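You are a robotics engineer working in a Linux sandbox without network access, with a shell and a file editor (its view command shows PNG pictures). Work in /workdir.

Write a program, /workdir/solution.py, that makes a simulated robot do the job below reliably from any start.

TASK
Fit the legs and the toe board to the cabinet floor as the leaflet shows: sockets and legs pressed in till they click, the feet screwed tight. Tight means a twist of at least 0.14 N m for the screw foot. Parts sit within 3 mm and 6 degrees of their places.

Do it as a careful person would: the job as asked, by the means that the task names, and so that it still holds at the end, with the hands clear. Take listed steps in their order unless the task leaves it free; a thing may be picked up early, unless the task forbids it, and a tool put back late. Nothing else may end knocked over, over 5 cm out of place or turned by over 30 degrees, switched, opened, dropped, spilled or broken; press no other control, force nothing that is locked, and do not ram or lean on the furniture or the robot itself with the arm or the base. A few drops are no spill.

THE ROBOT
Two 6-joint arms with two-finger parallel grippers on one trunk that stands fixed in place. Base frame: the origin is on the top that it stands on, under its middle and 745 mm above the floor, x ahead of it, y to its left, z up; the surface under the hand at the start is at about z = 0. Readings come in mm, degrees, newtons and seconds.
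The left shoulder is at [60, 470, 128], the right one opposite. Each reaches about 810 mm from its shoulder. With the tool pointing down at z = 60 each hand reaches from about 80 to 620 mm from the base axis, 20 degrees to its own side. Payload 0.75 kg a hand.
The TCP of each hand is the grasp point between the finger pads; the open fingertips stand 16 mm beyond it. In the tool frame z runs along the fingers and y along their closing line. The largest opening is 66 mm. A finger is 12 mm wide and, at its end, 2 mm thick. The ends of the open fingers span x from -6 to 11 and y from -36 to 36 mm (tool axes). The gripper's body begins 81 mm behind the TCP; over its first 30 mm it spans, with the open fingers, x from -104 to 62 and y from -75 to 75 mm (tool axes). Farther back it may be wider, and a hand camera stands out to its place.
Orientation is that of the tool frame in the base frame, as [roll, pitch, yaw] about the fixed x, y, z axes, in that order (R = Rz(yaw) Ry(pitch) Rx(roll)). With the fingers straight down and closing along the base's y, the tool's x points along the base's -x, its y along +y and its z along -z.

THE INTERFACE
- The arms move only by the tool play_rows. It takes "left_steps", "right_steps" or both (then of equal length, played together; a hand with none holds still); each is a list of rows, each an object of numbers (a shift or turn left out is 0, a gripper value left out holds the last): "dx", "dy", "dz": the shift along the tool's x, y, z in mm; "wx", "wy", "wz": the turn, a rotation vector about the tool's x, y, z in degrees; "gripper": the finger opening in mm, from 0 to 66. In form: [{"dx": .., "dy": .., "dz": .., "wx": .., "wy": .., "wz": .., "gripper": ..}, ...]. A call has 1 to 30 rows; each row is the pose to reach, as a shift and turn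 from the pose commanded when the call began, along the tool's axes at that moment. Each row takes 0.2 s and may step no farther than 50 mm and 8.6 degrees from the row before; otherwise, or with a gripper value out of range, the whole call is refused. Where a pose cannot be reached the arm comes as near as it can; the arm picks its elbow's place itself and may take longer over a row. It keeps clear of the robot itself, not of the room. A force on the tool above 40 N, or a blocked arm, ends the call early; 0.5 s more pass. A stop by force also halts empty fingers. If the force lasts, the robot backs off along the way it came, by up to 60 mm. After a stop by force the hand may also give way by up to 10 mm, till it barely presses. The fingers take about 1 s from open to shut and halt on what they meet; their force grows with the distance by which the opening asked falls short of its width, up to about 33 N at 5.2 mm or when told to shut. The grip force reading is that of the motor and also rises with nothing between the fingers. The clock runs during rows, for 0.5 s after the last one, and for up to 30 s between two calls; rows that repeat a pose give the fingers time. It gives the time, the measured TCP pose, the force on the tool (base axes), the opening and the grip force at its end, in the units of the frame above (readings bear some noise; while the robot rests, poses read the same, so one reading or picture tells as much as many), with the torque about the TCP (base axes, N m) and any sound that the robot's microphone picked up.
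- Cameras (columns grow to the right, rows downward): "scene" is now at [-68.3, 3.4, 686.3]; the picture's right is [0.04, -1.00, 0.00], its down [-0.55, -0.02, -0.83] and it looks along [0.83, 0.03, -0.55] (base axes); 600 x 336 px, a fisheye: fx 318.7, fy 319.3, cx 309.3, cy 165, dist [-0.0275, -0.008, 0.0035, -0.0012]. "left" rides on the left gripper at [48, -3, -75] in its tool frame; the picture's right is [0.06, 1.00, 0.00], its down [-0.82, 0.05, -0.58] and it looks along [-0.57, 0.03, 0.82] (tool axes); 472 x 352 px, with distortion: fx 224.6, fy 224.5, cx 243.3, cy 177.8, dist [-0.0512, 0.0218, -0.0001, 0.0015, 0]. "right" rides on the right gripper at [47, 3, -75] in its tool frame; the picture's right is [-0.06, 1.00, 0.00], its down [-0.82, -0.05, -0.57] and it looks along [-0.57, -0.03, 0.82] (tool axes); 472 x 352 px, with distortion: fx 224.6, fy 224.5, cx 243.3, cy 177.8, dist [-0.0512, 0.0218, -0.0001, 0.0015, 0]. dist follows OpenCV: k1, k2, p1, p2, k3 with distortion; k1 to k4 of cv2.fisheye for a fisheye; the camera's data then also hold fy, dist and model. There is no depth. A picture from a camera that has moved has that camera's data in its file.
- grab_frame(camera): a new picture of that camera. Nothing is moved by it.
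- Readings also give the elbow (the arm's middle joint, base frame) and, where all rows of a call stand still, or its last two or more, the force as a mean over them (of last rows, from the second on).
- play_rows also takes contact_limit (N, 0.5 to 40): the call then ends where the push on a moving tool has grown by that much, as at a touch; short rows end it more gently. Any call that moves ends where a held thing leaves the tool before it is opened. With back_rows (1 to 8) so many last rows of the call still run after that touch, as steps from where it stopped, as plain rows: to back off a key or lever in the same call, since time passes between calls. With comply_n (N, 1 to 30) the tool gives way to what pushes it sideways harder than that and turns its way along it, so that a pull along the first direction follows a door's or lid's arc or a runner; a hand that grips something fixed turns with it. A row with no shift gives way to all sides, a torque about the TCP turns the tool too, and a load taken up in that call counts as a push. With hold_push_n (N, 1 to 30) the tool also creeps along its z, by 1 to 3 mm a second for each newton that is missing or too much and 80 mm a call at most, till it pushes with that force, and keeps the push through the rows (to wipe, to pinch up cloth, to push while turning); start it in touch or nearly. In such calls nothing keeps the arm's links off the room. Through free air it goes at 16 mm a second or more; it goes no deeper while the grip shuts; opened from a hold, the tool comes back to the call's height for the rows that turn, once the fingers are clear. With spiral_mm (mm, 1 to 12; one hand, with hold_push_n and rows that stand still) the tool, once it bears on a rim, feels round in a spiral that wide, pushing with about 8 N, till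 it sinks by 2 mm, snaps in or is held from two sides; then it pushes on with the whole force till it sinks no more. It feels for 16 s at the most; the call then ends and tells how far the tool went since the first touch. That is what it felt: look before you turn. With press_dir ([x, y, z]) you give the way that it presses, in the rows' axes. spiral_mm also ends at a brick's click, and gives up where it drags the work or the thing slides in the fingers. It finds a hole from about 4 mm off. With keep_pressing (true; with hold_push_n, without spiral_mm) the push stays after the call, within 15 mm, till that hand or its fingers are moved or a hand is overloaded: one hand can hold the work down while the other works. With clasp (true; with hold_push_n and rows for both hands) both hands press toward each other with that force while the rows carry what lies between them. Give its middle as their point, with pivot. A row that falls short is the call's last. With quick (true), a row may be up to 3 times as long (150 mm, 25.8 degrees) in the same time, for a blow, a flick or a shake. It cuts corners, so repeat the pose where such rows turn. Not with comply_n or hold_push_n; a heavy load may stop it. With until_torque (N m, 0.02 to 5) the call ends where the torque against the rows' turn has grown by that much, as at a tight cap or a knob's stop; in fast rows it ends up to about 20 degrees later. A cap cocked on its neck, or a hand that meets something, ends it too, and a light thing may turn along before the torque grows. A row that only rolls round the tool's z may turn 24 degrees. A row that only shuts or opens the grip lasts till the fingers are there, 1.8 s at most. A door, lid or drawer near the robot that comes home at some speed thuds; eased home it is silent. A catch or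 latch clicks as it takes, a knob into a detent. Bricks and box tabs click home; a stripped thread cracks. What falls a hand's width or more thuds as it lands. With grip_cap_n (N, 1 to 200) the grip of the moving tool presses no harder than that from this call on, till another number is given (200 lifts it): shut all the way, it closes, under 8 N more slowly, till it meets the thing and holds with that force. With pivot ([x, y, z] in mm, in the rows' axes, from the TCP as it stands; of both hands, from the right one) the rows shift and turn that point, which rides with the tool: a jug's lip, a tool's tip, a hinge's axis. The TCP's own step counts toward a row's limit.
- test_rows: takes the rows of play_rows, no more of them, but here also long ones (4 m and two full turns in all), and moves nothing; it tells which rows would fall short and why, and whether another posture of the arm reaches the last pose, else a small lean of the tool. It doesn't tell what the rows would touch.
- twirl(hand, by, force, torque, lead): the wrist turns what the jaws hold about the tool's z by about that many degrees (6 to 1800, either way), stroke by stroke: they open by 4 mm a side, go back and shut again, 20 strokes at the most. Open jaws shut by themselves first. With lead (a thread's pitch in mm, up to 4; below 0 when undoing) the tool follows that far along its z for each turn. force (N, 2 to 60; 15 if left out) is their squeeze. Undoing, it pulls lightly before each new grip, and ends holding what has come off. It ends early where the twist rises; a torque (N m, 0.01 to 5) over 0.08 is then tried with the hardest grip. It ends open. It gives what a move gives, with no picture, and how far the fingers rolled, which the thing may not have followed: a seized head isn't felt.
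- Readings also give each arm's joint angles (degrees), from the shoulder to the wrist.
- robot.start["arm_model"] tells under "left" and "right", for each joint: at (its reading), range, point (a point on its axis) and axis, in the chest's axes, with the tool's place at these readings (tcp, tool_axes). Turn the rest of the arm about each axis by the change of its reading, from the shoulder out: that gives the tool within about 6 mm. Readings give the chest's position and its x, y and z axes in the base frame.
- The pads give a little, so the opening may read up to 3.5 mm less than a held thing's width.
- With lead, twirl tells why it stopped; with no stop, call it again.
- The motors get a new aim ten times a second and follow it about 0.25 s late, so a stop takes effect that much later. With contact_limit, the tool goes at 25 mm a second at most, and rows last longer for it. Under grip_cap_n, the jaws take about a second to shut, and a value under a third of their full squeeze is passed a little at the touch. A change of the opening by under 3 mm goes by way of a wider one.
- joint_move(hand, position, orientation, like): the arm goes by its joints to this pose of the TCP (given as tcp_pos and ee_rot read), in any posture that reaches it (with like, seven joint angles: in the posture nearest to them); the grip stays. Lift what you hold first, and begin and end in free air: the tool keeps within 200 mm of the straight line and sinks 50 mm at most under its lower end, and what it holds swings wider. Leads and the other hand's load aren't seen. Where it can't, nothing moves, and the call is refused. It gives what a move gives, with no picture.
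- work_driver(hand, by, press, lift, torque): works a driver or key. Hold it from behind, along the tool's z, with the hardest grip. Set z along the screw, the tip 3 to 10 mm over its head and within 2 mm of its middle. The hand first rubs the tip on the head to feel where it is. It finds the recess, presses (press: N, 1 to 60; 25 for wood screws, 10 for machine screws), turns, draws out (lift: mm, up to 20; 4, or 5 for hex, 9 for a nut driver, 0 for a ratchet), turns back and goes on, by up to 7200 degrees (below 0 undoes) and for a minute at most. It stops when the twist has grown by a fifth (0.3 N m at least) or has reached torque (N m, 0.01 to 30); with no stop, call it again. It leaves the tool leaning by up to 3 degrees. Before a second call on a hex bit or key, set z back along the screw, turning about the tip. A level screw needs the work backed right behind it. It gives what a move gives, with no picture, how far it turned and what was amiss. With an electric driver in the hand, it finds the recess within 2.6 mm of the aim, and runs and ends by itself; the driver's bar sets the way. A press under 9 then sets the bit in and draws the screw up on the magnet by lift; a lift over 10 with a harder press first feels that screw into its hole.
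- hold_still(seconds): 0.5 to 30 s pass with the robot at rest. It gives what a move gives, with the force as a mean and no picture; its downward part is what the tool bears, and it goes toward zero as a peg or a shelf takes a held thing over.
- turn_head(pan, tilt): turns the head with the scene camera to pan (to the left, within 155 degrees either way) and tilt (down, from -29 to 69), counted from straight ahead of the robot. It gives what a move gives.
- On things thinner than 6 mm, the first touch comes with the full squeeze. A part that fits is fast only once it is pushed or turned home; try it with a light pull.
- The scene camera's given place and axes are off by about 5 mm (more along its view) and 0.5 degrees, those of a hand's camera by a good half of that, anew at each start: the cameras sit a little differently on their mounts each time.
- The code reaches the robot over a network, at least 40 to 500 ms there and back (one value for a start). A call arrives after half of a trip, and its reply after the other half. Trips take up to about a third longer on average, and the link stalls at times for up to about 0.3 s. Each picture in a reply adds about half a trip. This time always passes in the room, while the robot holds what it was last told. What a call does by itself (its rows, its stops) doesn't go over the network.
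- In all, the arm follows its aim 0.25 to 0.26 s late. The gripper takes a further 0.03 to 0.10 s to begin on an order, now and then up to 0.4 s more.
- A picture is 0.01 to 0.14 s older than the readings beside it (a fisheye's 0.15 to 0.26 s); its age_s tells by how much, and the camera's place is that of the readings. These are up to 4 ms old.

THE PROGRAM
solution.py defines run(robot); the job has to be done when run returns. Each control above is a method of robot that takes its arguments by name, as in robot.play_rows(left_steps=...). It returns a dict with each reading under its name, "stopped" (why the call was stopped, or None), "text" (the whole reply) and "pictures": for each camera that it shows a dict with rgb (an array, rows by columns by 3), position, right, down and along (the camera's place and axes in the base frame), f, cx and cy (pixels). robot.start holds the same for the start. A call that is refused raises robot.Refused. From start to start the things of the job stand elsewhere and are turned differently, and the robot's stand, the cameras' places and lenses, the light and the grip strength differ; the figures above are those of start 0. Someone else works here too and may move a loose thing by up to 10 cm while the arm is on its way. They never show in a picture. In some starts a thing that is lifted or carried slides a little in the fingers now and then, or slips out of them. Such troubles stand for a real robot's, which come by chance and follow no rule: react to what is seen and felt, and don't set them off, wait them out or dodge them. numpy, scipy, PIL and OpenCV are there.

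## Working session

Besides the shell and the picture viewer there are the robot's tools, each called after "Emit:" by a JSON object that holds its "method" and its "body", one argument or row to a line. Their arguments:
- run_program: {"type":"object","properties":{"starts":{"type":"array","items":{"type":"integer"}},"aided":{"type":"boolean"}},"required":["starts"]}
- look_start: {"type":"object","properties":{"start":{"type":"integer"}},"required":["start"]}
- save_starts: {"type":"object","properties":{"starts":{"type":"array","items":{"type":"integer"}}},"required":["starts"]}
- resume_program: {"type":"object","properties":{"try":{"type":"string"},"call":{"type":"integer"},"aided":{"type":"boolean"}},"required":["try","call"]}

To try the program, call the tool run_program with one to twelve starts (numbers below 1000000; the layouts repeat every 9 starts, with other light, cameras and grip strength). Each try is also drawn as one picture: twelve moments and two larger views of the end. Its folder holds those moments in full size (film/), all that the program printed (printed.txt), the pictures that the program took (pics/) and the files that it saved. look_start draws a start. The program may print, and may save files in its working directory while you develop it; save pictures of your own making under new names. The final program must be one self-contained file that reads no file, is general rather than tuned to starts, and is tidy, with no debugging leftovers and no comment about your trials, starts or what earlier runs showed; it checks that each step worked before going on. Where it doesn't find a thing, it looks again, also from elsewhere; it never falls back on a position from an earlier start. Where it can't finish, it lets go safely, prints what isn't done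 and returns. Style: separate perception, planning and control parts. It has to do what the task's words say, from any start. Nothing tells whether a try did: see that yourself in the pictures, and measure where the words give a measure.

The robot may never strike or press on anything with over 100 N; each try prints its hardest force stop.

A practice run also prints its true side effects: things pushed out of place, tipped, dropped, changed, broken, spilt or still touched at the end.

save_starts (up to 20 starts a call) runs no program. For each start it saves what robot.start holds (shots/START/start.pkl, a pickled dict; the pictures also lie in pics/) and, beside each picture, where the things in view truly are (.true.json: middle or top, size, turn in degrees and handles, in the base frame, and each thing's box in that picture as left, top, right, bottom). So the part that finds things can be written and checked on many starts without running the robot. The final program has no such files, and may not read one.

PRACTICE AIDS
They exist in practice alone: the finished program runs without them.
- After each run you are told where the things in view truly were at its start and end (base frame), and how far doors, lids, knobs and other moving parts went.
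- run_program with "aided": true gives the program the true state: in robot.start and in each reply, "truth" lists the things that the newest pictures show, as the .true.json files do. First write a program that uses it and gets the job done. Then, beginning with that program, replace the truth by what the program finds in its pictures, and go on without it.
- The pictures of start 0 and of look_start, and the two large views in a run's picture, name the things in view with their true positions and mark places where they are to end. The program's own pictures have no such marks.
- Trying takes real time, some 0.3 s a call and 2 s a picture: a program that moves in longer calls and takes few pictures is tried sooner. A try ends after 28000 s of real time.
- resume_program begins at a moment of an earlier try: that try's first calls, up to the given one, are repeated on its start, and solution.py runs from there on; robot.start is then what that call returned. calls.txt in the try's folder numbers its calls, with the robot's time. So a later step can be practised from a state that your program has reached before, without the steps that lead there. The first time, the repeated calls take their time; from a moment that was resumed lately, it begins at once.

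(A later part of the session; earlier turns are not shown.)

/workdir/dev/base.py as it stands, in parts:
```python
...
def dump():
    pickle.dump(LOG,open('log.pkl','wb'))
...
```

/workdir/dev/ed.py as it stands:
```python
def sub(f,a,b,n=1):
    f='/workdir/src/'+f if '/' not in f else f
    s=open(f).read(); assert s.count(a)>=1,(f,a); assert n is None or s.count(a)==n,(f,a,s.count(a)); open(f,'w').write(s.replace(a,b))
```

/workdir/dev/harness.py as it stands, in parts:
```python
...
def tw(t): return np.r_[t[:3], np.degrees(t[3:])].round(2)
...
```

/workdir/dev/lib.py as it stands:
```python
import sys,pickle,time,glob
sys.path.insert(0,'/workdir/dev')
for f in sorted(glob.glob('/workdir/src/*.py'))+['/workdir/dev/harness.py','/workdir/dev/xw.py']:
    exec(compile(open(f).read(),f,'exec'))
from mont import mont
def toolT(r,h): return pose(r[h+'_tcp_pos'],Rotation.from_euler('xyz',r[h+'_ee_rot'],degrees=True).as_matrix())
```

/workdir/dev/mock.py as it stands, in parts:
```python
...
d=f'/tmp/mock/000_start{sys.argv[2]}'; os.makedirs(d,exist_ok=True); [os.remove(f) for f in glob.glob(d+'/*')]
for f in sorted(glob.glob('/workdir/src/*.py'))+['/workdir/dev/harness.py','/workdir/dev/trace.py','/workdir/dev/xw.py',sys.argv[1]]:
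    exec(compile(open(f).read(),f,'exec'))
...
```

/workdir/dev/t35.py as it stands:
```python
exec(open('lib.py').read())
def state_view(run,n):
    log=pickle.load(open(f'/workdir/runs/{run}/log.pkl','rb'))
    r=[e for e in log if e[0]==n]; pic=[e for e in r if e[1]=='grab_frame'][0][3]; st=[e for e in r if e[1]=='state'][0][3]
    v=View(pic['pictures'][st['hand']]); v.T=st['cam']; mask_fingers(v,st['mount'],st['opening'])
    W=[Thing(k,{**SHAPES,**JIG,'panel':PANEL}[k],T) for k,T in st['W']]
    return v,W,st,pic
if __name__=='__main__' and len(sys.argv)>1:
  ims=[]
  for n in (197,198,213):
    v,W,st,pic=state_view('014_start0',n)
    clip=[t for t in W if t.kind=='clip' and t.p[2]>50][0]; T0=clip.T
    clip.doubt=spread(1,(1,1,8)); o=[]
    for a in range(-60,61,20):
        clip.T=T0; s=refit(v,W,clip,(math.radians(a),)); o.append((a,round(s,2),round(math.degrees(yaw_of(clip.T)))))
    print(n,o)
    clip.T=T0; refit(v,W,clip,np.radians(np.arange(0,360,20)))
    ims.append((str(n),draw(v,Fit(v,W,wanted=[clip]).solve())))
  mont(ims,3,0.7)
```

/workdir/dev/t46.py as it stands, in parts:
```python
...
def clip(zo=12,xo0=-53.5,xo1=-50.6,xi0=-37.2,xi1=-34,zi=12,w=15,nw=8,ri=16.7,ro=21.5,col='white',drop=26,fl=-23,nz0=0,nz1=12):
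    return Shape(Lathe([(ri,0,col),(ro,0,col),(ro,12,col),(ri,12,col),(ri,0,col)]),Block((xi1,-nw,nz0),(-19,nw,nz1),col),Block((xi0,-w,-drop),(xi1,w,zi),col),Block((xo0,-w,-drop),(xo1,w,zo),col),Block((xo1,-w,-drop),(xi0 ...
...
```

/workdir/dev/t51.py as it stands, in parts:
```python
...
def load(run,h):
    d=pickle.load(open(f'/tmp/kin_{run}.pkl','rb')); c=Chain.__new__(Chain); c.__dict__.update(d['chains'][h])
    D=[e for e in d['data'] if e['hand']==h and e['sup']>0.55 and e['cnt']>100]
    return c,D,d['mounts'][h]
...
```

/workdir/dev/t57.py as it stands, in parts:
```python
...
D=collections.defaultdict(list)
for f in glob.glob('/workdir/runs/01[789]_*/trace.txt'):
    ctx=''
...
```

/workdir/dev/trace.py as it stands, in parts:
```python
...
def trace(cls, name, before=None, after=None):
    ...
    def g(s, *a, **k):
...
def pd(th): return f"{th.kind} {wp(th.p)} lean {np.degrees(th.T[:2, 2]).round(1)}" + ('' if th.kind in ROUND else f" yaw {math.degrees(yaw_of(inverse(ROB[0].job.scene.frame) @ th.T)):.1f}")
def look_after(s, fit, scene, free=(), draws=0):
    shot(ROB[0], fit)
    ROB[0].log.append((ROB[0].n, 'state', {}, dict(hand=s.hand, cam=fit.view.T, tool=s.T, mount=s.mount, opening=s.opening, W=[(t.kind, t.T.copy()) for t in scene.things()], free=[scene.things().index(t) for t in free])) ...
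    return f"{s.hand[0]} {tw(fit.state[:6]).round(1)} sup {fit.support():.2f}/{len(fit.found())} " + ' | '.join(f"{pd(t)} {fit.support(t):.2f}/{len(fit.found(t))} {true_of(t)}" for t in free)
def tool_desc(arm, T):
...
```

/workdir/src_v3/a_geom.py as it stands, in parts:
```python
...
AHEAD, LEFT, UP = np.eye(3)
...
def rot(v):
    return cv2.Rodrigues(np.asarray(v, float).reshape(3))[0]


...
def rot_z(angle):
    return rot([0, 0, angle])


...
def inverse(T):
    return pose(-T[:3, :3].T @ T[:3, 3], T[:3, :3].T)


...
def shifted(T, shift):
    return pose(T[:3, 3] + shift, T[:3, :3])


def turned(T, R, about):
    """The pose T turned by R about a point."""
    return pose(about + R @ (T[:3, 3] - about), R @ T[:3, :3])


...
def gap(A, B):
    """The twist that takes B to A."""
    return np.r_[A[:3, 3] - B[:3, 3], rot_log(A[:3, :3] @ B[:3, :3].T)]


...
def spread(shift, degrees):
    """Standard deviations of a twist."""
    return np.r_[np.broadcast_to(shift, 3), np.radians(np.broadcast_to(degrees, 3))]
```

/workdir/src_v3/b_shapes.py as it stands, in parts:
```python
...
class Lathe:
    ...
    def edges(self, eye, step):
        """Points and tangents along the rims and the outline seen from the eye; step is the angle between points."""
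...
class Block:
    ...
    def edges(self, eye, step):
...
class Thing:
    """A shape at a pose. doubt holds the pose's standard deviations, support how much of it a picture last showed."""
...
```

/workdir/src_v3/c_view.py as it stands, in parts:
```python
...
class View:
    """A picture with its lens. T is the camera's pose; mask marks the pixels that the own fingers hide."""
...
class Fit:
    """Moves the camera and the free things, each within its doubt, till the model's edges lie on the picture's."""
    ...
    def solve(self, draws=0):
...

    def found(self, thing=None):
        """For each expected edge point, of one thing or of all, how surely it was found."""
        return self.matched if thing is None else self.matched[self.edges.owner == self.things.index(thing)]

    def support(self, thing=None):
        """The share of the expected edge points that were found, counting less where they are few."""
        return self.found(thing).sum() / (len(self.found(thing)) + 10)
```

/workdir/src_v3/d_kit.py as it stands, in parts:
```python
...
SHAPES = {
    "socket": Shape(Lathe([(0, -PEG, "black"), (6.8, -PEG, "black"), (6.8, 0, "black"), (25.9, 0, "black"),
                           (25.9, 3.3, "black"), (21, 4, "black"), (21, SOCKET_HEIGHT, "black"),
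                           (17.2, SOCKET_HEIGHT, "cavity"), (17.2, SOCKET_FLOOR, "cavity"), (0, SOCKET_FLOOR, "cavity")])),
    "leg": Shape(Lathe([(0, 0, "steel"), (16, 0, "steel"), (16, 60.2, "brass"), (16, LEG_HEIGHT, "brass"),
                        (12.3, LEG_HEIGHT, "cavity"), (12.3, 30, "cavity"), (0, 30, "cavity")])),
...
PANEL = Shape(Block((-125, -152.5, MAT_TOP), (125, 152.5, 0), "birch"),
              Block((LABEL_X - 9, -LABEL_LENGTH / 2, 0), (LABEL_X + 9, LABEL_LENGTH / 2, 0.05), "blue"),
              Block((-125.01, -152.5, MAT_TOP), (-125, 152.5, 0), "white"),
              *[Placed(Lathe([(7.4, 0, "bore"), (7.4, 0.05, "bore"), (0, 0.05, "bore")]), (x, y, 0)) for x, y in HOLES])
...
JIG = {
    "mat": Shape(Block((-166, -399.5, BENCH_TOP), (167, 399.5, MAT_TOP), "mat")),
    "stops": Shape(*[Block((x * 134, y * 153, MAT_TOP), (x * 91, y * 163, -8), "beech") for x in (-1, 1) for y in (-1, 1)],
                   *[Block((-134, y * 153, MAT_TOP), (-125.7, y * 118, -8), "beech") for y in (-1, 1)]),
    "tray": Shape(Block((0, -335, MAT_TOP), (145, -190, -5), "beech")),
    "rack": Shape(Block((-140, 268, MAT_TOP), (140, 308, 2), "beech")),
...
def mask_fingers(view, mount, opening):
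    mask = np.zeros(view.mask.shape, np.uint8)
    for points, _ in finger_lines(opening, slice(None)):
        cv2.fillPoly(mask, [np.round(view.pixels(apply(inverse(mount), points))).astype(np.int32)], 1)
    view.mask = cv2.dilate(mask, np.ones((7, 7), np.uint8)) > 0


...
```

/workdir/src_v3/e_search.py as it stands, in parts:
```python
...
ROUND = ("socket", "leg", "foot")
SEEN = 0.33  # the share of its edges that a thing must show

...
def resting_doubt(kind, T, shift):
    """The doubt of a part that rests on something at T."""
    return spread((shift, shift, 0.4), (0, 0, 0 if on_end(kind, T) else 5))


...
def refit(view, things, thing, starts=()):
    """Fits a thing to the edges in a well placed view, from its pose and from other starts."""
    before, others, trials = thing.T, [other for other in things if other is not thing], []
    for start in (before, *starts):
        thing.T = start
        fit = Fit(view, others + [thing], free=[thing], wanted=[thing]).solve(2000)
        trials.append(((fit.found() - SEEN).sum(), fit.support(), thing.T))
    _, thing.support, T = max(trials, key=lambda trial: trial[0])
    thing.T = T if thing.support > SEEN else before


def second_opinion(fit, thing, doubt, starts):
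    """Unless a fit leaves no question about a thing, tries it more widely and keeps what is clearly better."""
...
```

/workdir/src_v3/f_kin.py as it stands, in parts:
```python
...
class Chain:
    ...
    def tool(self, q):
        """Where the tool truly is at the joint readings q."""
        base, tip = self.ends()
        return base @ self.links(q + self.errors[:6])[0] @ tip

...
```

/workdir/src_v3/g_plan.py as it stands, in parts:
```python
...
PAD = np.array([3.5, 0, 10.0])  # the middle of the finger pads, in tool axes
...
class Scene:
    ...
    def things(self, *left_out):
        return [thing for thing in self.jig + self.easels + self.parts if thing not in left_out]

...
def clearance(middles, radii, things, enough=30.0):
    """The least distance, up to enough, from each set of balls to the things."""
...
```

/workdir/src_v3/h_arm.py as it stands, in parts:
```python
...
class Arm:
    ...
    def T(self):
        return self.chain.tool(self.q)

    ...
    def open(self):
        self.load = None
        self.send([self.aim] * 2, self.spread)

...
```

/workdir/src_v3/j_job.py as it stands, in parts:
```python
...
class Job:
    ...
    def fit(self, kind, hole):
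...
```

View /workdir/m.png

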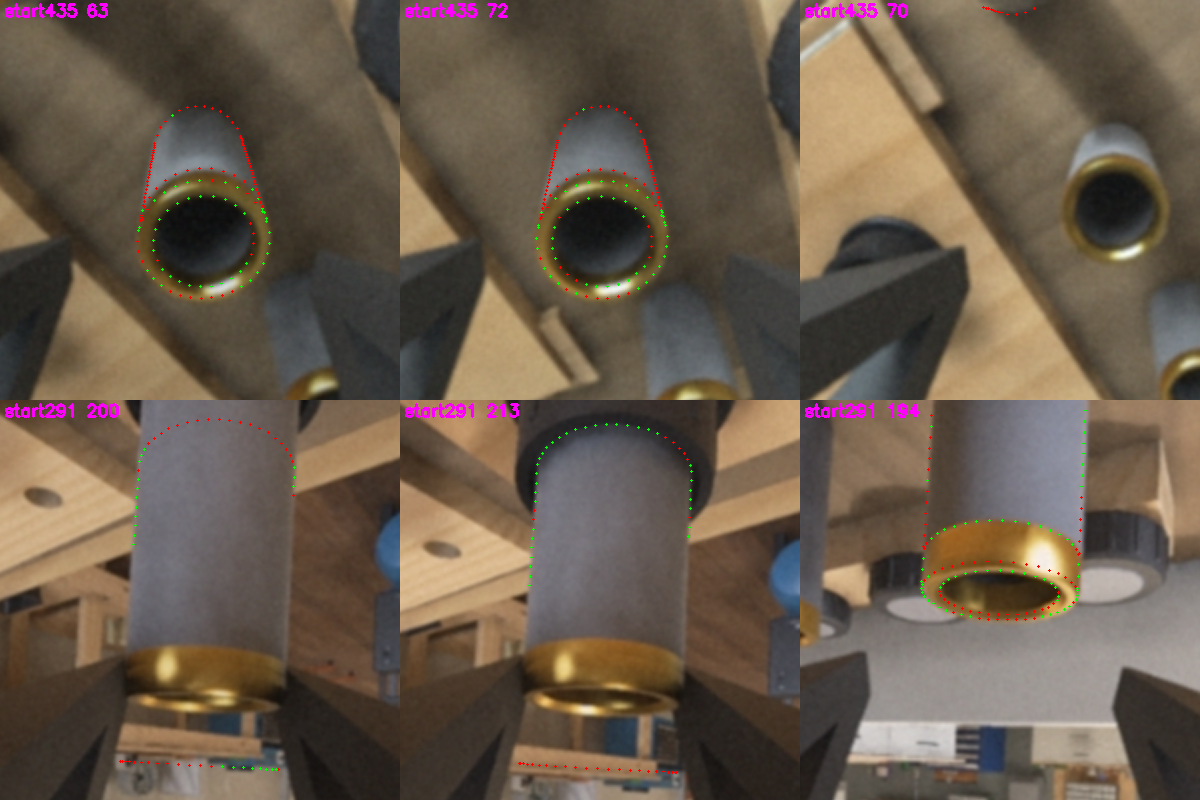

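```bash
cd /workdir/dev; export OMP_NUM_THREADS=1 OPENBLAS_NUM_THREADS=1; cat > t59.py <<'E'
import sys,collections; A=sys.argv[1:]; sys.argv=sys.argv[:1]
exec(open('t35.py').read())
def sup(f,t,lo,hi,least):
    own=f.edges.owner==f.things.index(t); c=np.linalg.norm(f.edges.contrast[own],axis=1)
    w=np.clip((c-lo)/(hi-lo),least,1); return (f.matched[own]*w).sum()/(w.sum()+10)
V=[(0,1,1),(45,95,0.15),(50,120,0.1)]
D=collections.defaultdict(list); rng=np.random.default_rng(0)
runs=sorted(glob.glob('/workdir/runs/01[789]_*'))[int(A[0])::2]
for r in runs:
    try: log=pickle.load(open(r+'/log.pkl','rb'))
    except Exception: continue
    pics={e[0]:e[3] for e in log if e[1]=='grab_frame'}
    S=[e for e in log if e[1]=='state' and e[3]['free'] and e[0] in pics and pics[e[0]].get('pictures')]
    for e in S[::2]:
        st=e[3]; v=View(pics[e[0]]['pictures'][st['hand']]); v.T=st['cam']; mask_fingers(v,st['mount'],st['opening'])
        W=[Thing(k,{**SHAPES,**JIG,'panel':PANEL}[k],T) for k,T in st['W']]; t=W[st['free'][0]]
        f=Fit(v,W,wanted=[t]).solve()
        if len(f.matched)<8: continue
        held=st['opening']<50 and t.kind!='board'
        D[t.kind,'held' if held else 'seen'].append([sup(f,t,*x) for x in V])
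        if not held and t.kind!='board' and rng.random()<0.5:
            a=rng.uniform(0,6.28); g=Thing(t.kind,t.shape,shifted(t.T,rot_z(a)@[55,0,0]),2.5*resting_doubt(t.kind,t.T,3))
            if clearance(g.skin+2*UP,0,[x for x in W if x.kind in SHAPES])>8:
                f=Fit(v,W+[g],free=[g],wanted=[g]).solve(2000)
                if len(f.matched)>=8: D[t.kind,'absent'].append([sup(f,g,*x) for x in V])
pickle.dump(dict(D),open(f'/tmp/sup{A[0]}.pkl','wb'))
E
python3 t59.py 0 & python3 t59.py 1; wait; python3 - <<'E'
import pickle,numpy as np
A=[pickle.load(open(f'/tmp/sup{i}.pkl','rb')) for i in (0,1)]
for k in sorted(set(A[0])|set(A[1])):
    a=np.array(A[0].get(k,[])+A[1].get(k,[])); print(k,len(a),*[np.percentile(a[:,i],[50,90,97,100] if k[1]=='absent' else [0,3,10,50]).round(2) for i in range(3)])
E
```

```text
('board', 'seen') 6 [0.78 0.78 0.79 0.87] [0.78 0.78 0.79 0.87] [0.75 0.76 0.77 0.86]
('clip', 'absent') 4 [0.09 0.09 0.09 0.09] [0.09 0.09 0.09 0.09] [0.09 0.09 0.09 0.09]
('clip', 'held') 4 [0.5  0.51 0.52 0.56] [0.5  0.51 0.52 0.56] [0.49 0.5  0.51 0.55]
('clip', 'seen') 22 [0.51 0.54 0.57 0.7 ] [0.52 0.54 0.56 0.7 ] [0.53 0.54 0.55 0.7 ]
('foot', 'absent') 14 [0.16 0.21 0.24 0.26] [0.16 0.21 0.24 0.26] [0.16 0.21 0.24 0.26]
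('foot', 'held') 15 [0.4  0.45 0.53 0.68] [0.4  0.45 0.53 0.68] [0.4  0.45 0.53 0.68]
('foot', 'seen') 87 [0.08 0.36 0.59 0.77] [0.08 0.35 0.59 0.77] [0.09 0.34 0.59 0.78]
('leg', 'absent') 24 [0.07 0.16 0.2  0.2 ] [0.06 0.17 0.19 0.21] [0.07 0.16 0.19 0.22]
('leg', 'held') 43 [0.04 0.11 0.43 0.58] [0.04 0.09 0.35 0.61] [0.03 0.08 0.33 0.61]
('leg', 'seen') 59 [0.07 0.3  0.38 0.61] [0.07 0.3  0.4  0.62] [0.08 0.3  0.4  0.61]
('socket', 'absent') 1 [0.07 0.07 0.07 0.07] [0.07 0.07 0.07 0.07] [0.07 0.07 0.07 0.07]
('socket', 'held') 39 [0.09 0.54 0.59 0.64] [0.05 0.68 0.69 0.79] [0.05 0.68 0.69 0.8 ]
('socket', 'seen') 123 [0.11 0.53 0.6  0.68] [0.05 0.65 0.76 0.83] [0.05 0.65 0.77 0.84]
```

```bash
cd /workdir/dev; export OMP_NUM_THREADS=1 OPENBLAS_NUM_THREADS=1; cat > /tmp/e.py <<'E'
import sys; sys.path.insert(0,'/workdir/dev')
from ed import sub
sub('c_view.py','''        """The share of the expected edge points that were found, counting less where they are few."""
        return self.found(thing).sum() / (len(self.found(thing)) + 10)''','''        """The share of the expected edge points that were found. Faint ones count little, and so do few."""
        weight = np.clip((np.linalg.norm(self.edges.contrast, axis=1) - 45) / 50, 0.15, 1)
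        if thing is not None:
            weight *= self.edges.owner == self.things.index(thing)
        return weight @ self.matched / (weight.sum() + 10)''')
sub('c_view.py','''    def found(self, thing=None):
        """For each expected edge point, of one thing or of all, how surely it was found."""
        return self.matched if thing is None else self.matched[self.edges.owner == self.things.index(thing)]

''','')
sub('e_search.py','(fit.found() - SEEN).sum()','(fit.matched - SEEN).sum()')
sub('e_search.py','SEEN = 0.33','SEEN = 0.3')
sub('/workdir/dev/trace.py','''{fit.support():.2f}/{len(fit.found())} " + ' | '.join(f"{pd(t)} {fit.support(t):.2f}/{len(fit.found(t))}''','''{fit.support():.2f}/{len(fit.matched)} " + ' | '.join(f"{pd(t)} {fit.support(t):.2f}/{(fit.edges.owner == fit.things.index(t)).sum()}''')
E
python3 /tmp/e.py; grep -n "found(" ../src/*.py harness.py trace.py mock.py
cat > t60.py <<'E'
import sys,collections; A=sys.argv[1:]; sys.argv=sys.argv[:1]
exec(open('t35.py').read())
def trial(v,W,st):
    t=W[st['free'][0]]; T0=t.T.copy(); tool=v.T@inverse(st['mount']); hold=inverse(tool)@t.T
    f=Fit(v,W,wanted=[t]).solve(); s0=f.support(t)
    slid=[tool@turned(hold,rot(a*LEFT),PAD) for a in np.arange(-0.6,0.7,0.2)]+[shifted(T0,-d*UP) for d in (7,14,21)]
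    t0=time.process_time(); second_opinion(f,t,spread(4,5),slid)
    return t.kind,round(s0,2),round(t.support,2),tw(gap(t.T,T0)).round(1),round(time.process_time()-t0,1)
for n in (200,213,236):
    print(n,*trial(*state_view('017_start291',n)[:3]))
for r in sorted(glob.glob('/workdir/runs/01[789]_*')):
    try: log=pickle.load(open(r+'/log.pkl','rb'))
    except Exception: continue
    pics={e[0]:e[3] for e in log if e[1]=='grab_frame'}
    for e in [e for e in log if e[1]=='state' and e[3]['free'] and e[0] in pics and pics[e[0]].get('pictures') and e[3]['opening']<50]:
        st=e[3]; v=View(pics[e[0]]['pictures'][st['hand']]); v.T=st['cam']; mask_fingers(v,st['mount'],st['opening'])
        W=[Thing(k,{**SHAPES,**JIG,'panel':PANEL}[k],T) for k,T in st['W']]
        o=trial(v,W,st)
        if np.abs(o[3]).max()>0.8 or o[2]<0.4: print(r[14:],e[0],*o,flush=True)
E
time python3 t60.py
```

```text
200 leg 0.31 0.5 [ -0.2   0.9 -21.4   2.4   1.9   0. ] 0.4
213 leg 0.33 0.56 [ -0.    0.  -21.7  -0.6  -0.7   0. ] 0.4
236 leg 0.34 0.57 [  0.3  -0.2 -21.7  -0.7  -0.9  -0. ] 0.4
017_start276 149 leg 0.24 0.74 [ -0.6  -0.9 -20.3  -1.9   0.3   0. ] 0.4
017_start276 184 leg 0.62 0.7 [ 1.5  1.8  0.5  1.6 -1.5  0. ] 0.5
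017_start276 280 clip 0.18 0.62 [-0.6  0.   5.3 -0.3 -3.  -0. ] 0.6
017_start287 275 foot 0.4 0.56 [-1.5  4.4  1.4 -5.9 -3.5  0.2] 0.4
017_start291 68 socket 0.05 0.58 [  5.1  -1.2   3.4  -8.9 -23.    0.3] 0.4
017_start291 95 socket 0.24 0.76 [  5.8   2.    2.9   2.7 -20.8   0.6] 0.4
017_start291 200 leg 0.31 0.5 [ -0.2   0.9 -21.4   2.4   1.9   0. ] 0.4
017_start291 213 leg 0.33 0.56 [ -0.    0.  -21.7  -0.6  -0.7   0. ] 0.4
017_start291 236 leg 0.34 0.57 [  0.3  -0.2 -21.7  -0.7  -0.9  -0. ] 0.4
017_start291 337 leg 0.42 0.5 [ 0.   0.6 -0.   1.6 -0.2  0.1] 0.3
017_start291 353 leg 0.01 0.25 [0. 0. 0. 0. 0. 0.] 0.4
017_start291 356 leg 0.04 0.04 [0. 0. 0. 0. 0. 0.] 0.5
017_start291 421 leg 0.51 0.62 [ 1.4  1.  -0.   0.5 -0.6 -0. ] 0.4
017_start326 60 leg 0.54 0.62 [-0.4  0.1  2.3 -4.5 -6.3  0.1] 0.4
017_start326 134 foot 0.55 0.66 [ 0.3 -0.2  3.1 30.7  0.5  0.6] 0.4
017_start326 185 socket 0.33 0.8 [ 1.5 -0.2 -6.5 -1.  -2.3  0.1] 0.4
017_start357 172 leg 0.05 0.32 [ -5.2   2.4 -18.5  -7.9  -2.    0. ] 0.4
017_start368 197 foot 0.07 0.57 [ 0.6 -0.9 17.3  2.   0.3  0. ] 0.5
017_start368 262 leg 0.21 0.56 [ -0.   -0.2 -17.3  -0.3   0.    0. ] 0.4
018_start451 69 leg 0.33 0.58 [ 0.8 -0.6 -8.4  0.2  2.2 -0. ] 0.4
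019_start513 74 foot 0.45 0.54 [ 0.9  0.4  0.2  0.2 -1.5  0. ] 0.4
019_start573 91 foot 0.71 0.79 [-0.2  0.1  0.2  1.4  0.2 -0. ] 0.4
019_start614 74 foot 0.13 0.51 [-2.1  0.5 -3.3 -1.5 -5.   0.1] 0.4
real	1m7.864s
user	1m6.715s
sys	0m0.405s
```

```bash
cd /workdir/runs; show(){ echo "== $1 $2"; awk -v n=$2 '$1>=n-7 && $1<=n+'${3:-12} $1/trace.txt | cut -c1-210 | grep -v "settle>" | head -${4:-9}; }; show 017_start276 149; show 017_start357 172; show 017_start368 262; show 018_start451 69; show 017_start368 197; show 017_start276 280; show 017_start326 185;  show 019_start614 74
```

```text
== 017_start276 149
 146   260  take_hold> w 31.0 miss [-0.4 -0.3 -1.7]
 147   262  put_in [605. -35.  34.] tilt 42 daz 11
 149   265   look> r [-0.3  0.1 -0.1  0.   0.   0. ] sup 0.58/285 leg [604.4 -35.9  65.6] lean [ 0.3 -1.4] 0.28/128 est-true [ 0.6 -0.7 19.3] true [604.0, -36.0, 80.0] y35.0 t1 | socket [605.3 -35.   29.7] lean
 149   265     second opinion leg [601.2 -40.3  60.2] lean [7.1 8.4] 0.49 est-true [ 1.3  0.7 13.4] true [604.0, -36.0, 80.0] y35.0 t1
 155   277   bear> 2 miss [ 0.8 -0.5 -1.8] z 48.2 F [2.6 1.5 6.1] w 31.0 []
 156   278   bear> 3 miss [ 3.1  2.1 12.6] z 46.7 F [-1.  -1.5 12. ] w 31.0 ['snap']
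 157   280   bear> 8 miss [ 5.1  3.7 12.5] z 46.7 F [12.9  7.9 13.5] w 31.0 ['snap']
 161   284   look> r [-0.  0. -0.  0. -0. -0.] sup 0.55/196 leg [605.  -35.1  46.1] lean [ 0.2 -0.1] 0.22/85 est-true [ 0.1 -0.1 11.8] true [605.0, -35.0, 68.0] y34.0 t1
 161   284     second opinion leg [603.8 -36.9  33.9] lean [0.8 0.8] 0.71 est-true [-0.7 -1.4 -0.4] true [605.0, -35.0, 68.0] y34.0 t1
== 017_start357 172
 167   426   DROPPED leg [605.9 174.3  70.7] []
 168   426      now [([670.0, 318.0, 28.0], 141.0, 91), ([582.0, 301.0, 28.0], -28.0, 90), ([481.0, 280.0, 46.0], 90.0, 0), ([594.0, 187.0, 92.0], 92.0, 8)]
 168   426  !! put_in Trouble dropped on purpose
 168   426 free_hand left leg [605.9 174.3  70.7] lean [-0.2  0. ] w 24.8
 169   428  put_down [460. 105.  30.] z-axis [0. 0. 1.] tilt 24 daz -8
 170   430   resync> True
 172   435   look> l [ 0.4 -0.  -0.2  0.  -0.1 -0. ] sup 0.63/362 leg [460.5 105.1  44.7] lean [-0.5  0.7] 0.05/120 est-true [ 14.2 -11.5  12.4] true [446.0, 117.0, 66.0] y93.0 t8
 174   440   bear> 1.0 miss [ 4.3 -4.4 15.2] z 44.2 F [ 1.8 -2.1 15.4] w 24.5 []
 175   442   bear> 3.0 miss [ 4.9 -5.6 16. ] z 44.1 F [ 5.1 -4.7 18.7] w 24.2 []
== 017_start368 262
 256   496   look> l [-0.2  0.4  0.4  0.   0.1  0. ] sup 0.75/562 leg [403.6 279.6  11.9] lean [-0. -0.] 0.50/139 est-true [ 0.6 -0.4 -0.3] true [403.0, 280.0, 46.0] y90.0 t0
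 259   501  take_hold> w 31.0 miss [-0.4 -0.3 -1.1]
 260   503  put_in [475. 175.  34.] tilt 6 daz -14
 262   506   look> l [ 0.3 -0.3 -0.1 -0.   0.  -0. ] sup 0.81/551 leg [473.4 176.2  67.9] lean [ 0.7 -0.2] 0.27/129 est-true [ 0.8  1.1 17.7] true [473.0, 175.0, 84.0] y85.0 t0 | socket [475.1 175.1  29.6] lean
 262   506     second opinion leg [473.6 176.2  59.5] lean [-3.7  2.4] 0.42 est-true [-1.6  2.6  9.1] true [473.0, 175.0, 84.0] y85.0 t0
 265   512   bear> 2 miss [-0.3  0.9 -2.7] z 47.4 F [ 1.5 -1.   2.9] w 31.0 []
 266   513   bear> 3 miss [-0.1  0.8  9.9] z 43.9 F [-1.3  1.7 21.7] w 31.0 ['snap']
 267   515   bear> 8 miss [-0.1  1.2  9.9] z 43.8 F [-6.3  4.4 21.6] w 31.0 ['snap']
 271   520   look> l [-0.2  0.1 -0.2  0.   0.  -0. ] sup 0.88/576 leg [474.9 175.4  41.2] lean [0.3 0.9] 0.55/116 est-true [0.1 0.9 5.9] true [475.0, 175.0, 69.0] y84.0 t1
== 018_start451 69
  63   115   look> l [-0.2  0.1  0.1  0.   0.  -0. ] sup 0.77/388 leg [559.2 279.7  11.8] lean [-0. -0.] 0.62/139 est-true [ 0.2 -0.3 -0.4] true [559.0, 280.0, 46.0] y90.0 t0
  66   120  take_hold> w 31.0 miss [-0.1 -0.3 -1.5]
  67   122  put_in [475. 175.  34.] tilt 6 daz -5
  69   124   look> l [-0.1  0.1  0.3  0.   0.   0.1] sup 0.79/464 leg [472.9 174.2  66.6] lean [-2.5  2.1] 0.37/136 est-true [-3.6  1.5 12.3] true [475.0, 174.0, 88.0] y96.0 t2 | socket [475.  175.1  30.1] lean
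  69   124     second opinion leg [473.6 173.6  58.9] lean [-0.4  2.1] 0.61 est-true [-1.6  0.9  4.6] true [475.0, 174.0, 88.0] y96.0 t2
  71   128   bear> 2 miss [-0.3  0.  -1.9] z 48.1 F [ 0.7 -0.5  3.7] w 31.0 []
  72   129   bear> 3 miss [-0.3 -0.2  5.7] z 39.7 F [-2.3  2.2 15.9] w 31.0 ['snap']
  73   131   bear> 8 miss [-0.5 -0.4  5.7] z 39.7 F [-3.8  2.6 18.6] w 31.0 ['snap']
  77   135   look> l [ 0.  -0.2 -0.3 -0.  -0.   0. ] sup 0.92/524 leg [474.5 175.4  37. ] lean [-0.1  0.1] 0.80/117 est-true [-0.5  0.4  2.8] true [475.0, 175.0, 68.0] y95.0 t0
== 017_start368 197
 192   374   DROPPED foot [475.1 -35.6 131.5] ['pop']
 193   374      now [([474.0, -35.0, 112.0], 61.0, 0), ([605.0, 175.0, 112.0], 50.0, 1), ([481.0, 358.0, 32.0], 90.0, 0), ([475.0, -36.0, 146.0], -3.0, 0)]
 193   374  !! put_in Trouble dropped on purpose
 193   374 free_hand left foot [475.1 -35.6 131.5] lean [ 0.1 -0.1] w 43.2
 194   376  put_down [515.  20.  49.] z-axis [0. 0. 1.] tilt 48 daz -25
 195   377   resync> True
 197   380   look> l [-0.   0.3 -0.4 -0.  -0.  -0.1] sup 0.42/216 foot [516.8  21.8  57.3] lean [-0.3  0.8] 0.07/100 est-true [ -0.2   0.8 -17.1] true [517.0, 21.0, 72.0] y6.0 t1
 197   380     second opinion foot [517.4  20.9  74.6] lean [ 0.  -1.2] 0.58 est-true [ 0.4 -0.   0.2] true [517.0, 21.0, 72.0] y6.0 t1
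 199   384   bear> 1.0 miss [ 0.9 -1.4  0.7] z 48.7 F [ 4.8 -2.4  6.6] w 43.2 ['pop']
== 017_start276 280
 275   523   look> l [ 0.2 -0.   0.1 -0.   0.1  0. ] sup 0.65/369 clip [459.   74.9  39.3] lean [24.1 -2.8] yaw -6.2 0.65/206 est-true [-0.2 -0.2 -0.4] true [442.0, 77.0, 40.0] y84.0 t25
 277   526  take_hold> w 41.0 miss [-1.5  1.2 -0.7]
 278   528  put_in [475. 175.  56.] tilt 60 daz 25
 280   531   look> l [-0.   0.1  0.   0.1 -0.   0. ] sup 0.69/136 clip [475.2 175.1 112.1] lean [-0.2  0. ] yaw 0.5 0.62/22 est-true [ 0.4 -0.  -2.9] true [459.0, 175.0, 108.0] y91.0 t0 | leg [474.5 175.3  34. 
 282   535   bear> 2 miss [-0.6  0.1 -3.4] z 92.6 F [ 1.8 -1.5  3.4] w 41.0 []
 283   536   bear> 1.0 miss [-0.7 -0.  -2.3] z 78.1 F [ 2.  -1.3  3.1] w 41.0 []
 284   538   bear> 1.0 miss [-0.4 -0.1 -2.6] z 65.6 F [ 1.9 -0.7  3.7] w 41.0 []
 285   539   bear> 1.0 miss [-0.6 -0.2 -0.8] z 55.2 F [ 0.8 -1.1  5.3] w 41.0 []
 289   544   look> l [-0.   0.4  0.1 -0.  -0.  -0. ] sup 0.70/240 clip [475.7 175.2  56.3] lean [-0.7  0.1] yaw 0.4 0.60/129 est-true [1.  0.1 0.1] true [459.0, 175.0, 49.0] y91.0 t0
== 017_start326 185
 180   352   look> l [ 0.1 -0.6  0.1  0.   0.1  0. ] sup 0.85/513 socket [448.   71.5  40.7] lean [-0.  0.] 0.74/108 est-true [ 1.  -0.5 -0.8] true [447.0, 72.0, 49.0] y111.0 t0
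 182   355  take_hold> w 40.3 miss [-0.9 -0.2 -0.2]
 183   357  put_in [475. 175.  30.] tilt 6 daz 6
 185   359   look> l [-0.3 -0.   0.3  0.   0.1 -0. ] sup 0.79/306 socket [473.3 176.7  51.5] lean [-1.8  0.9] 0.35/88 est-true [-1.  -0.2  8. ] true [474.0, 177.0, 51.0] y136.0 t0
 185   359     second opinion socket [474.7 176.5  44.9] lean [-4.1  1.9] 0.69 est-true [ 0.2 -0.3  1.4] true [474.0, 177.0, 51.0] y136.0 t0
 187   362   bear> 2 miss [ 0.6 -0.4  3.6] z 38.6 F [0.6 0.2 8.6] w 40.0 []
 188   364   bear> 3 miss [ 1.7 -0.9  5.8] z 35.8 F [ 3.3 -4.2 14.9] w 40.0 []
 189   365   bear> 8 miss [ 2.9 -1.7  5.2] z 35.2 F [ 6.2 -3.9 17.9] w 40.0 []
 190   367   bear> 14 miss [ 0.8 -0.6 -0. ] z 30.0 F [-3.5  2.3 16.4] w 40.0 ['snap']
== 019_start614 74
  68   139   look> l [ 0.5  0.2 -0.4  0.  -0.   0. ] sup 0.60/163 foot [403.3 357.8  34.3] lean [-0.  0.] 0.58/116 est-true [ 0.3 -0.2 -0.1] true [403.0, 358.0, 32.0] y90.0 t0
  71   145  take_hold> w 45.4 miss [0.  1.  0.2]
  72   147  put_in [605. -35. 113.] tilt 60 daz 13
  74   152   look> l [-0.2  0.   0.1 -0.   0.  -0. ] sup 0.50/197 foot [605.6 -34.9 135. ] lean [-0.6  0.3] 0.12/87 est-true [-0.4  0.   4.6] true [606.0, -35.0, 128.0] y47.0 t0 | leg [602.9 -33.5  33.8] lean [
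  74   152     second opinion foot [603.4 -34.4 131.7] lean [-5.5  1.8] 0.52 est-true [-2.3  0.5  1.3] true [606.0, -35.0, 128.0] y47.0 t0
  76   157   bear> 2 miss [-0.9  0.1  1. ] z 116.0 F [ 13.9 -15.3   1.1] w 44.7 []
  77   159   bear> 1.0 miss [-1.1 -0.   2.9] z 115.9 F [ 13.2 -15.6   1.5] w 44.7 []
  78   160   bear> 3 miss [-2.2  0.4  3.2] z 116.3 F [-7.2  8.2 -3.4] w 44.7 []
  79   162   bear> 6 miss [-1.9  0.6  3.1] z 116.2 F [-7.9  8.4 -1. ] w 44.7 []
```

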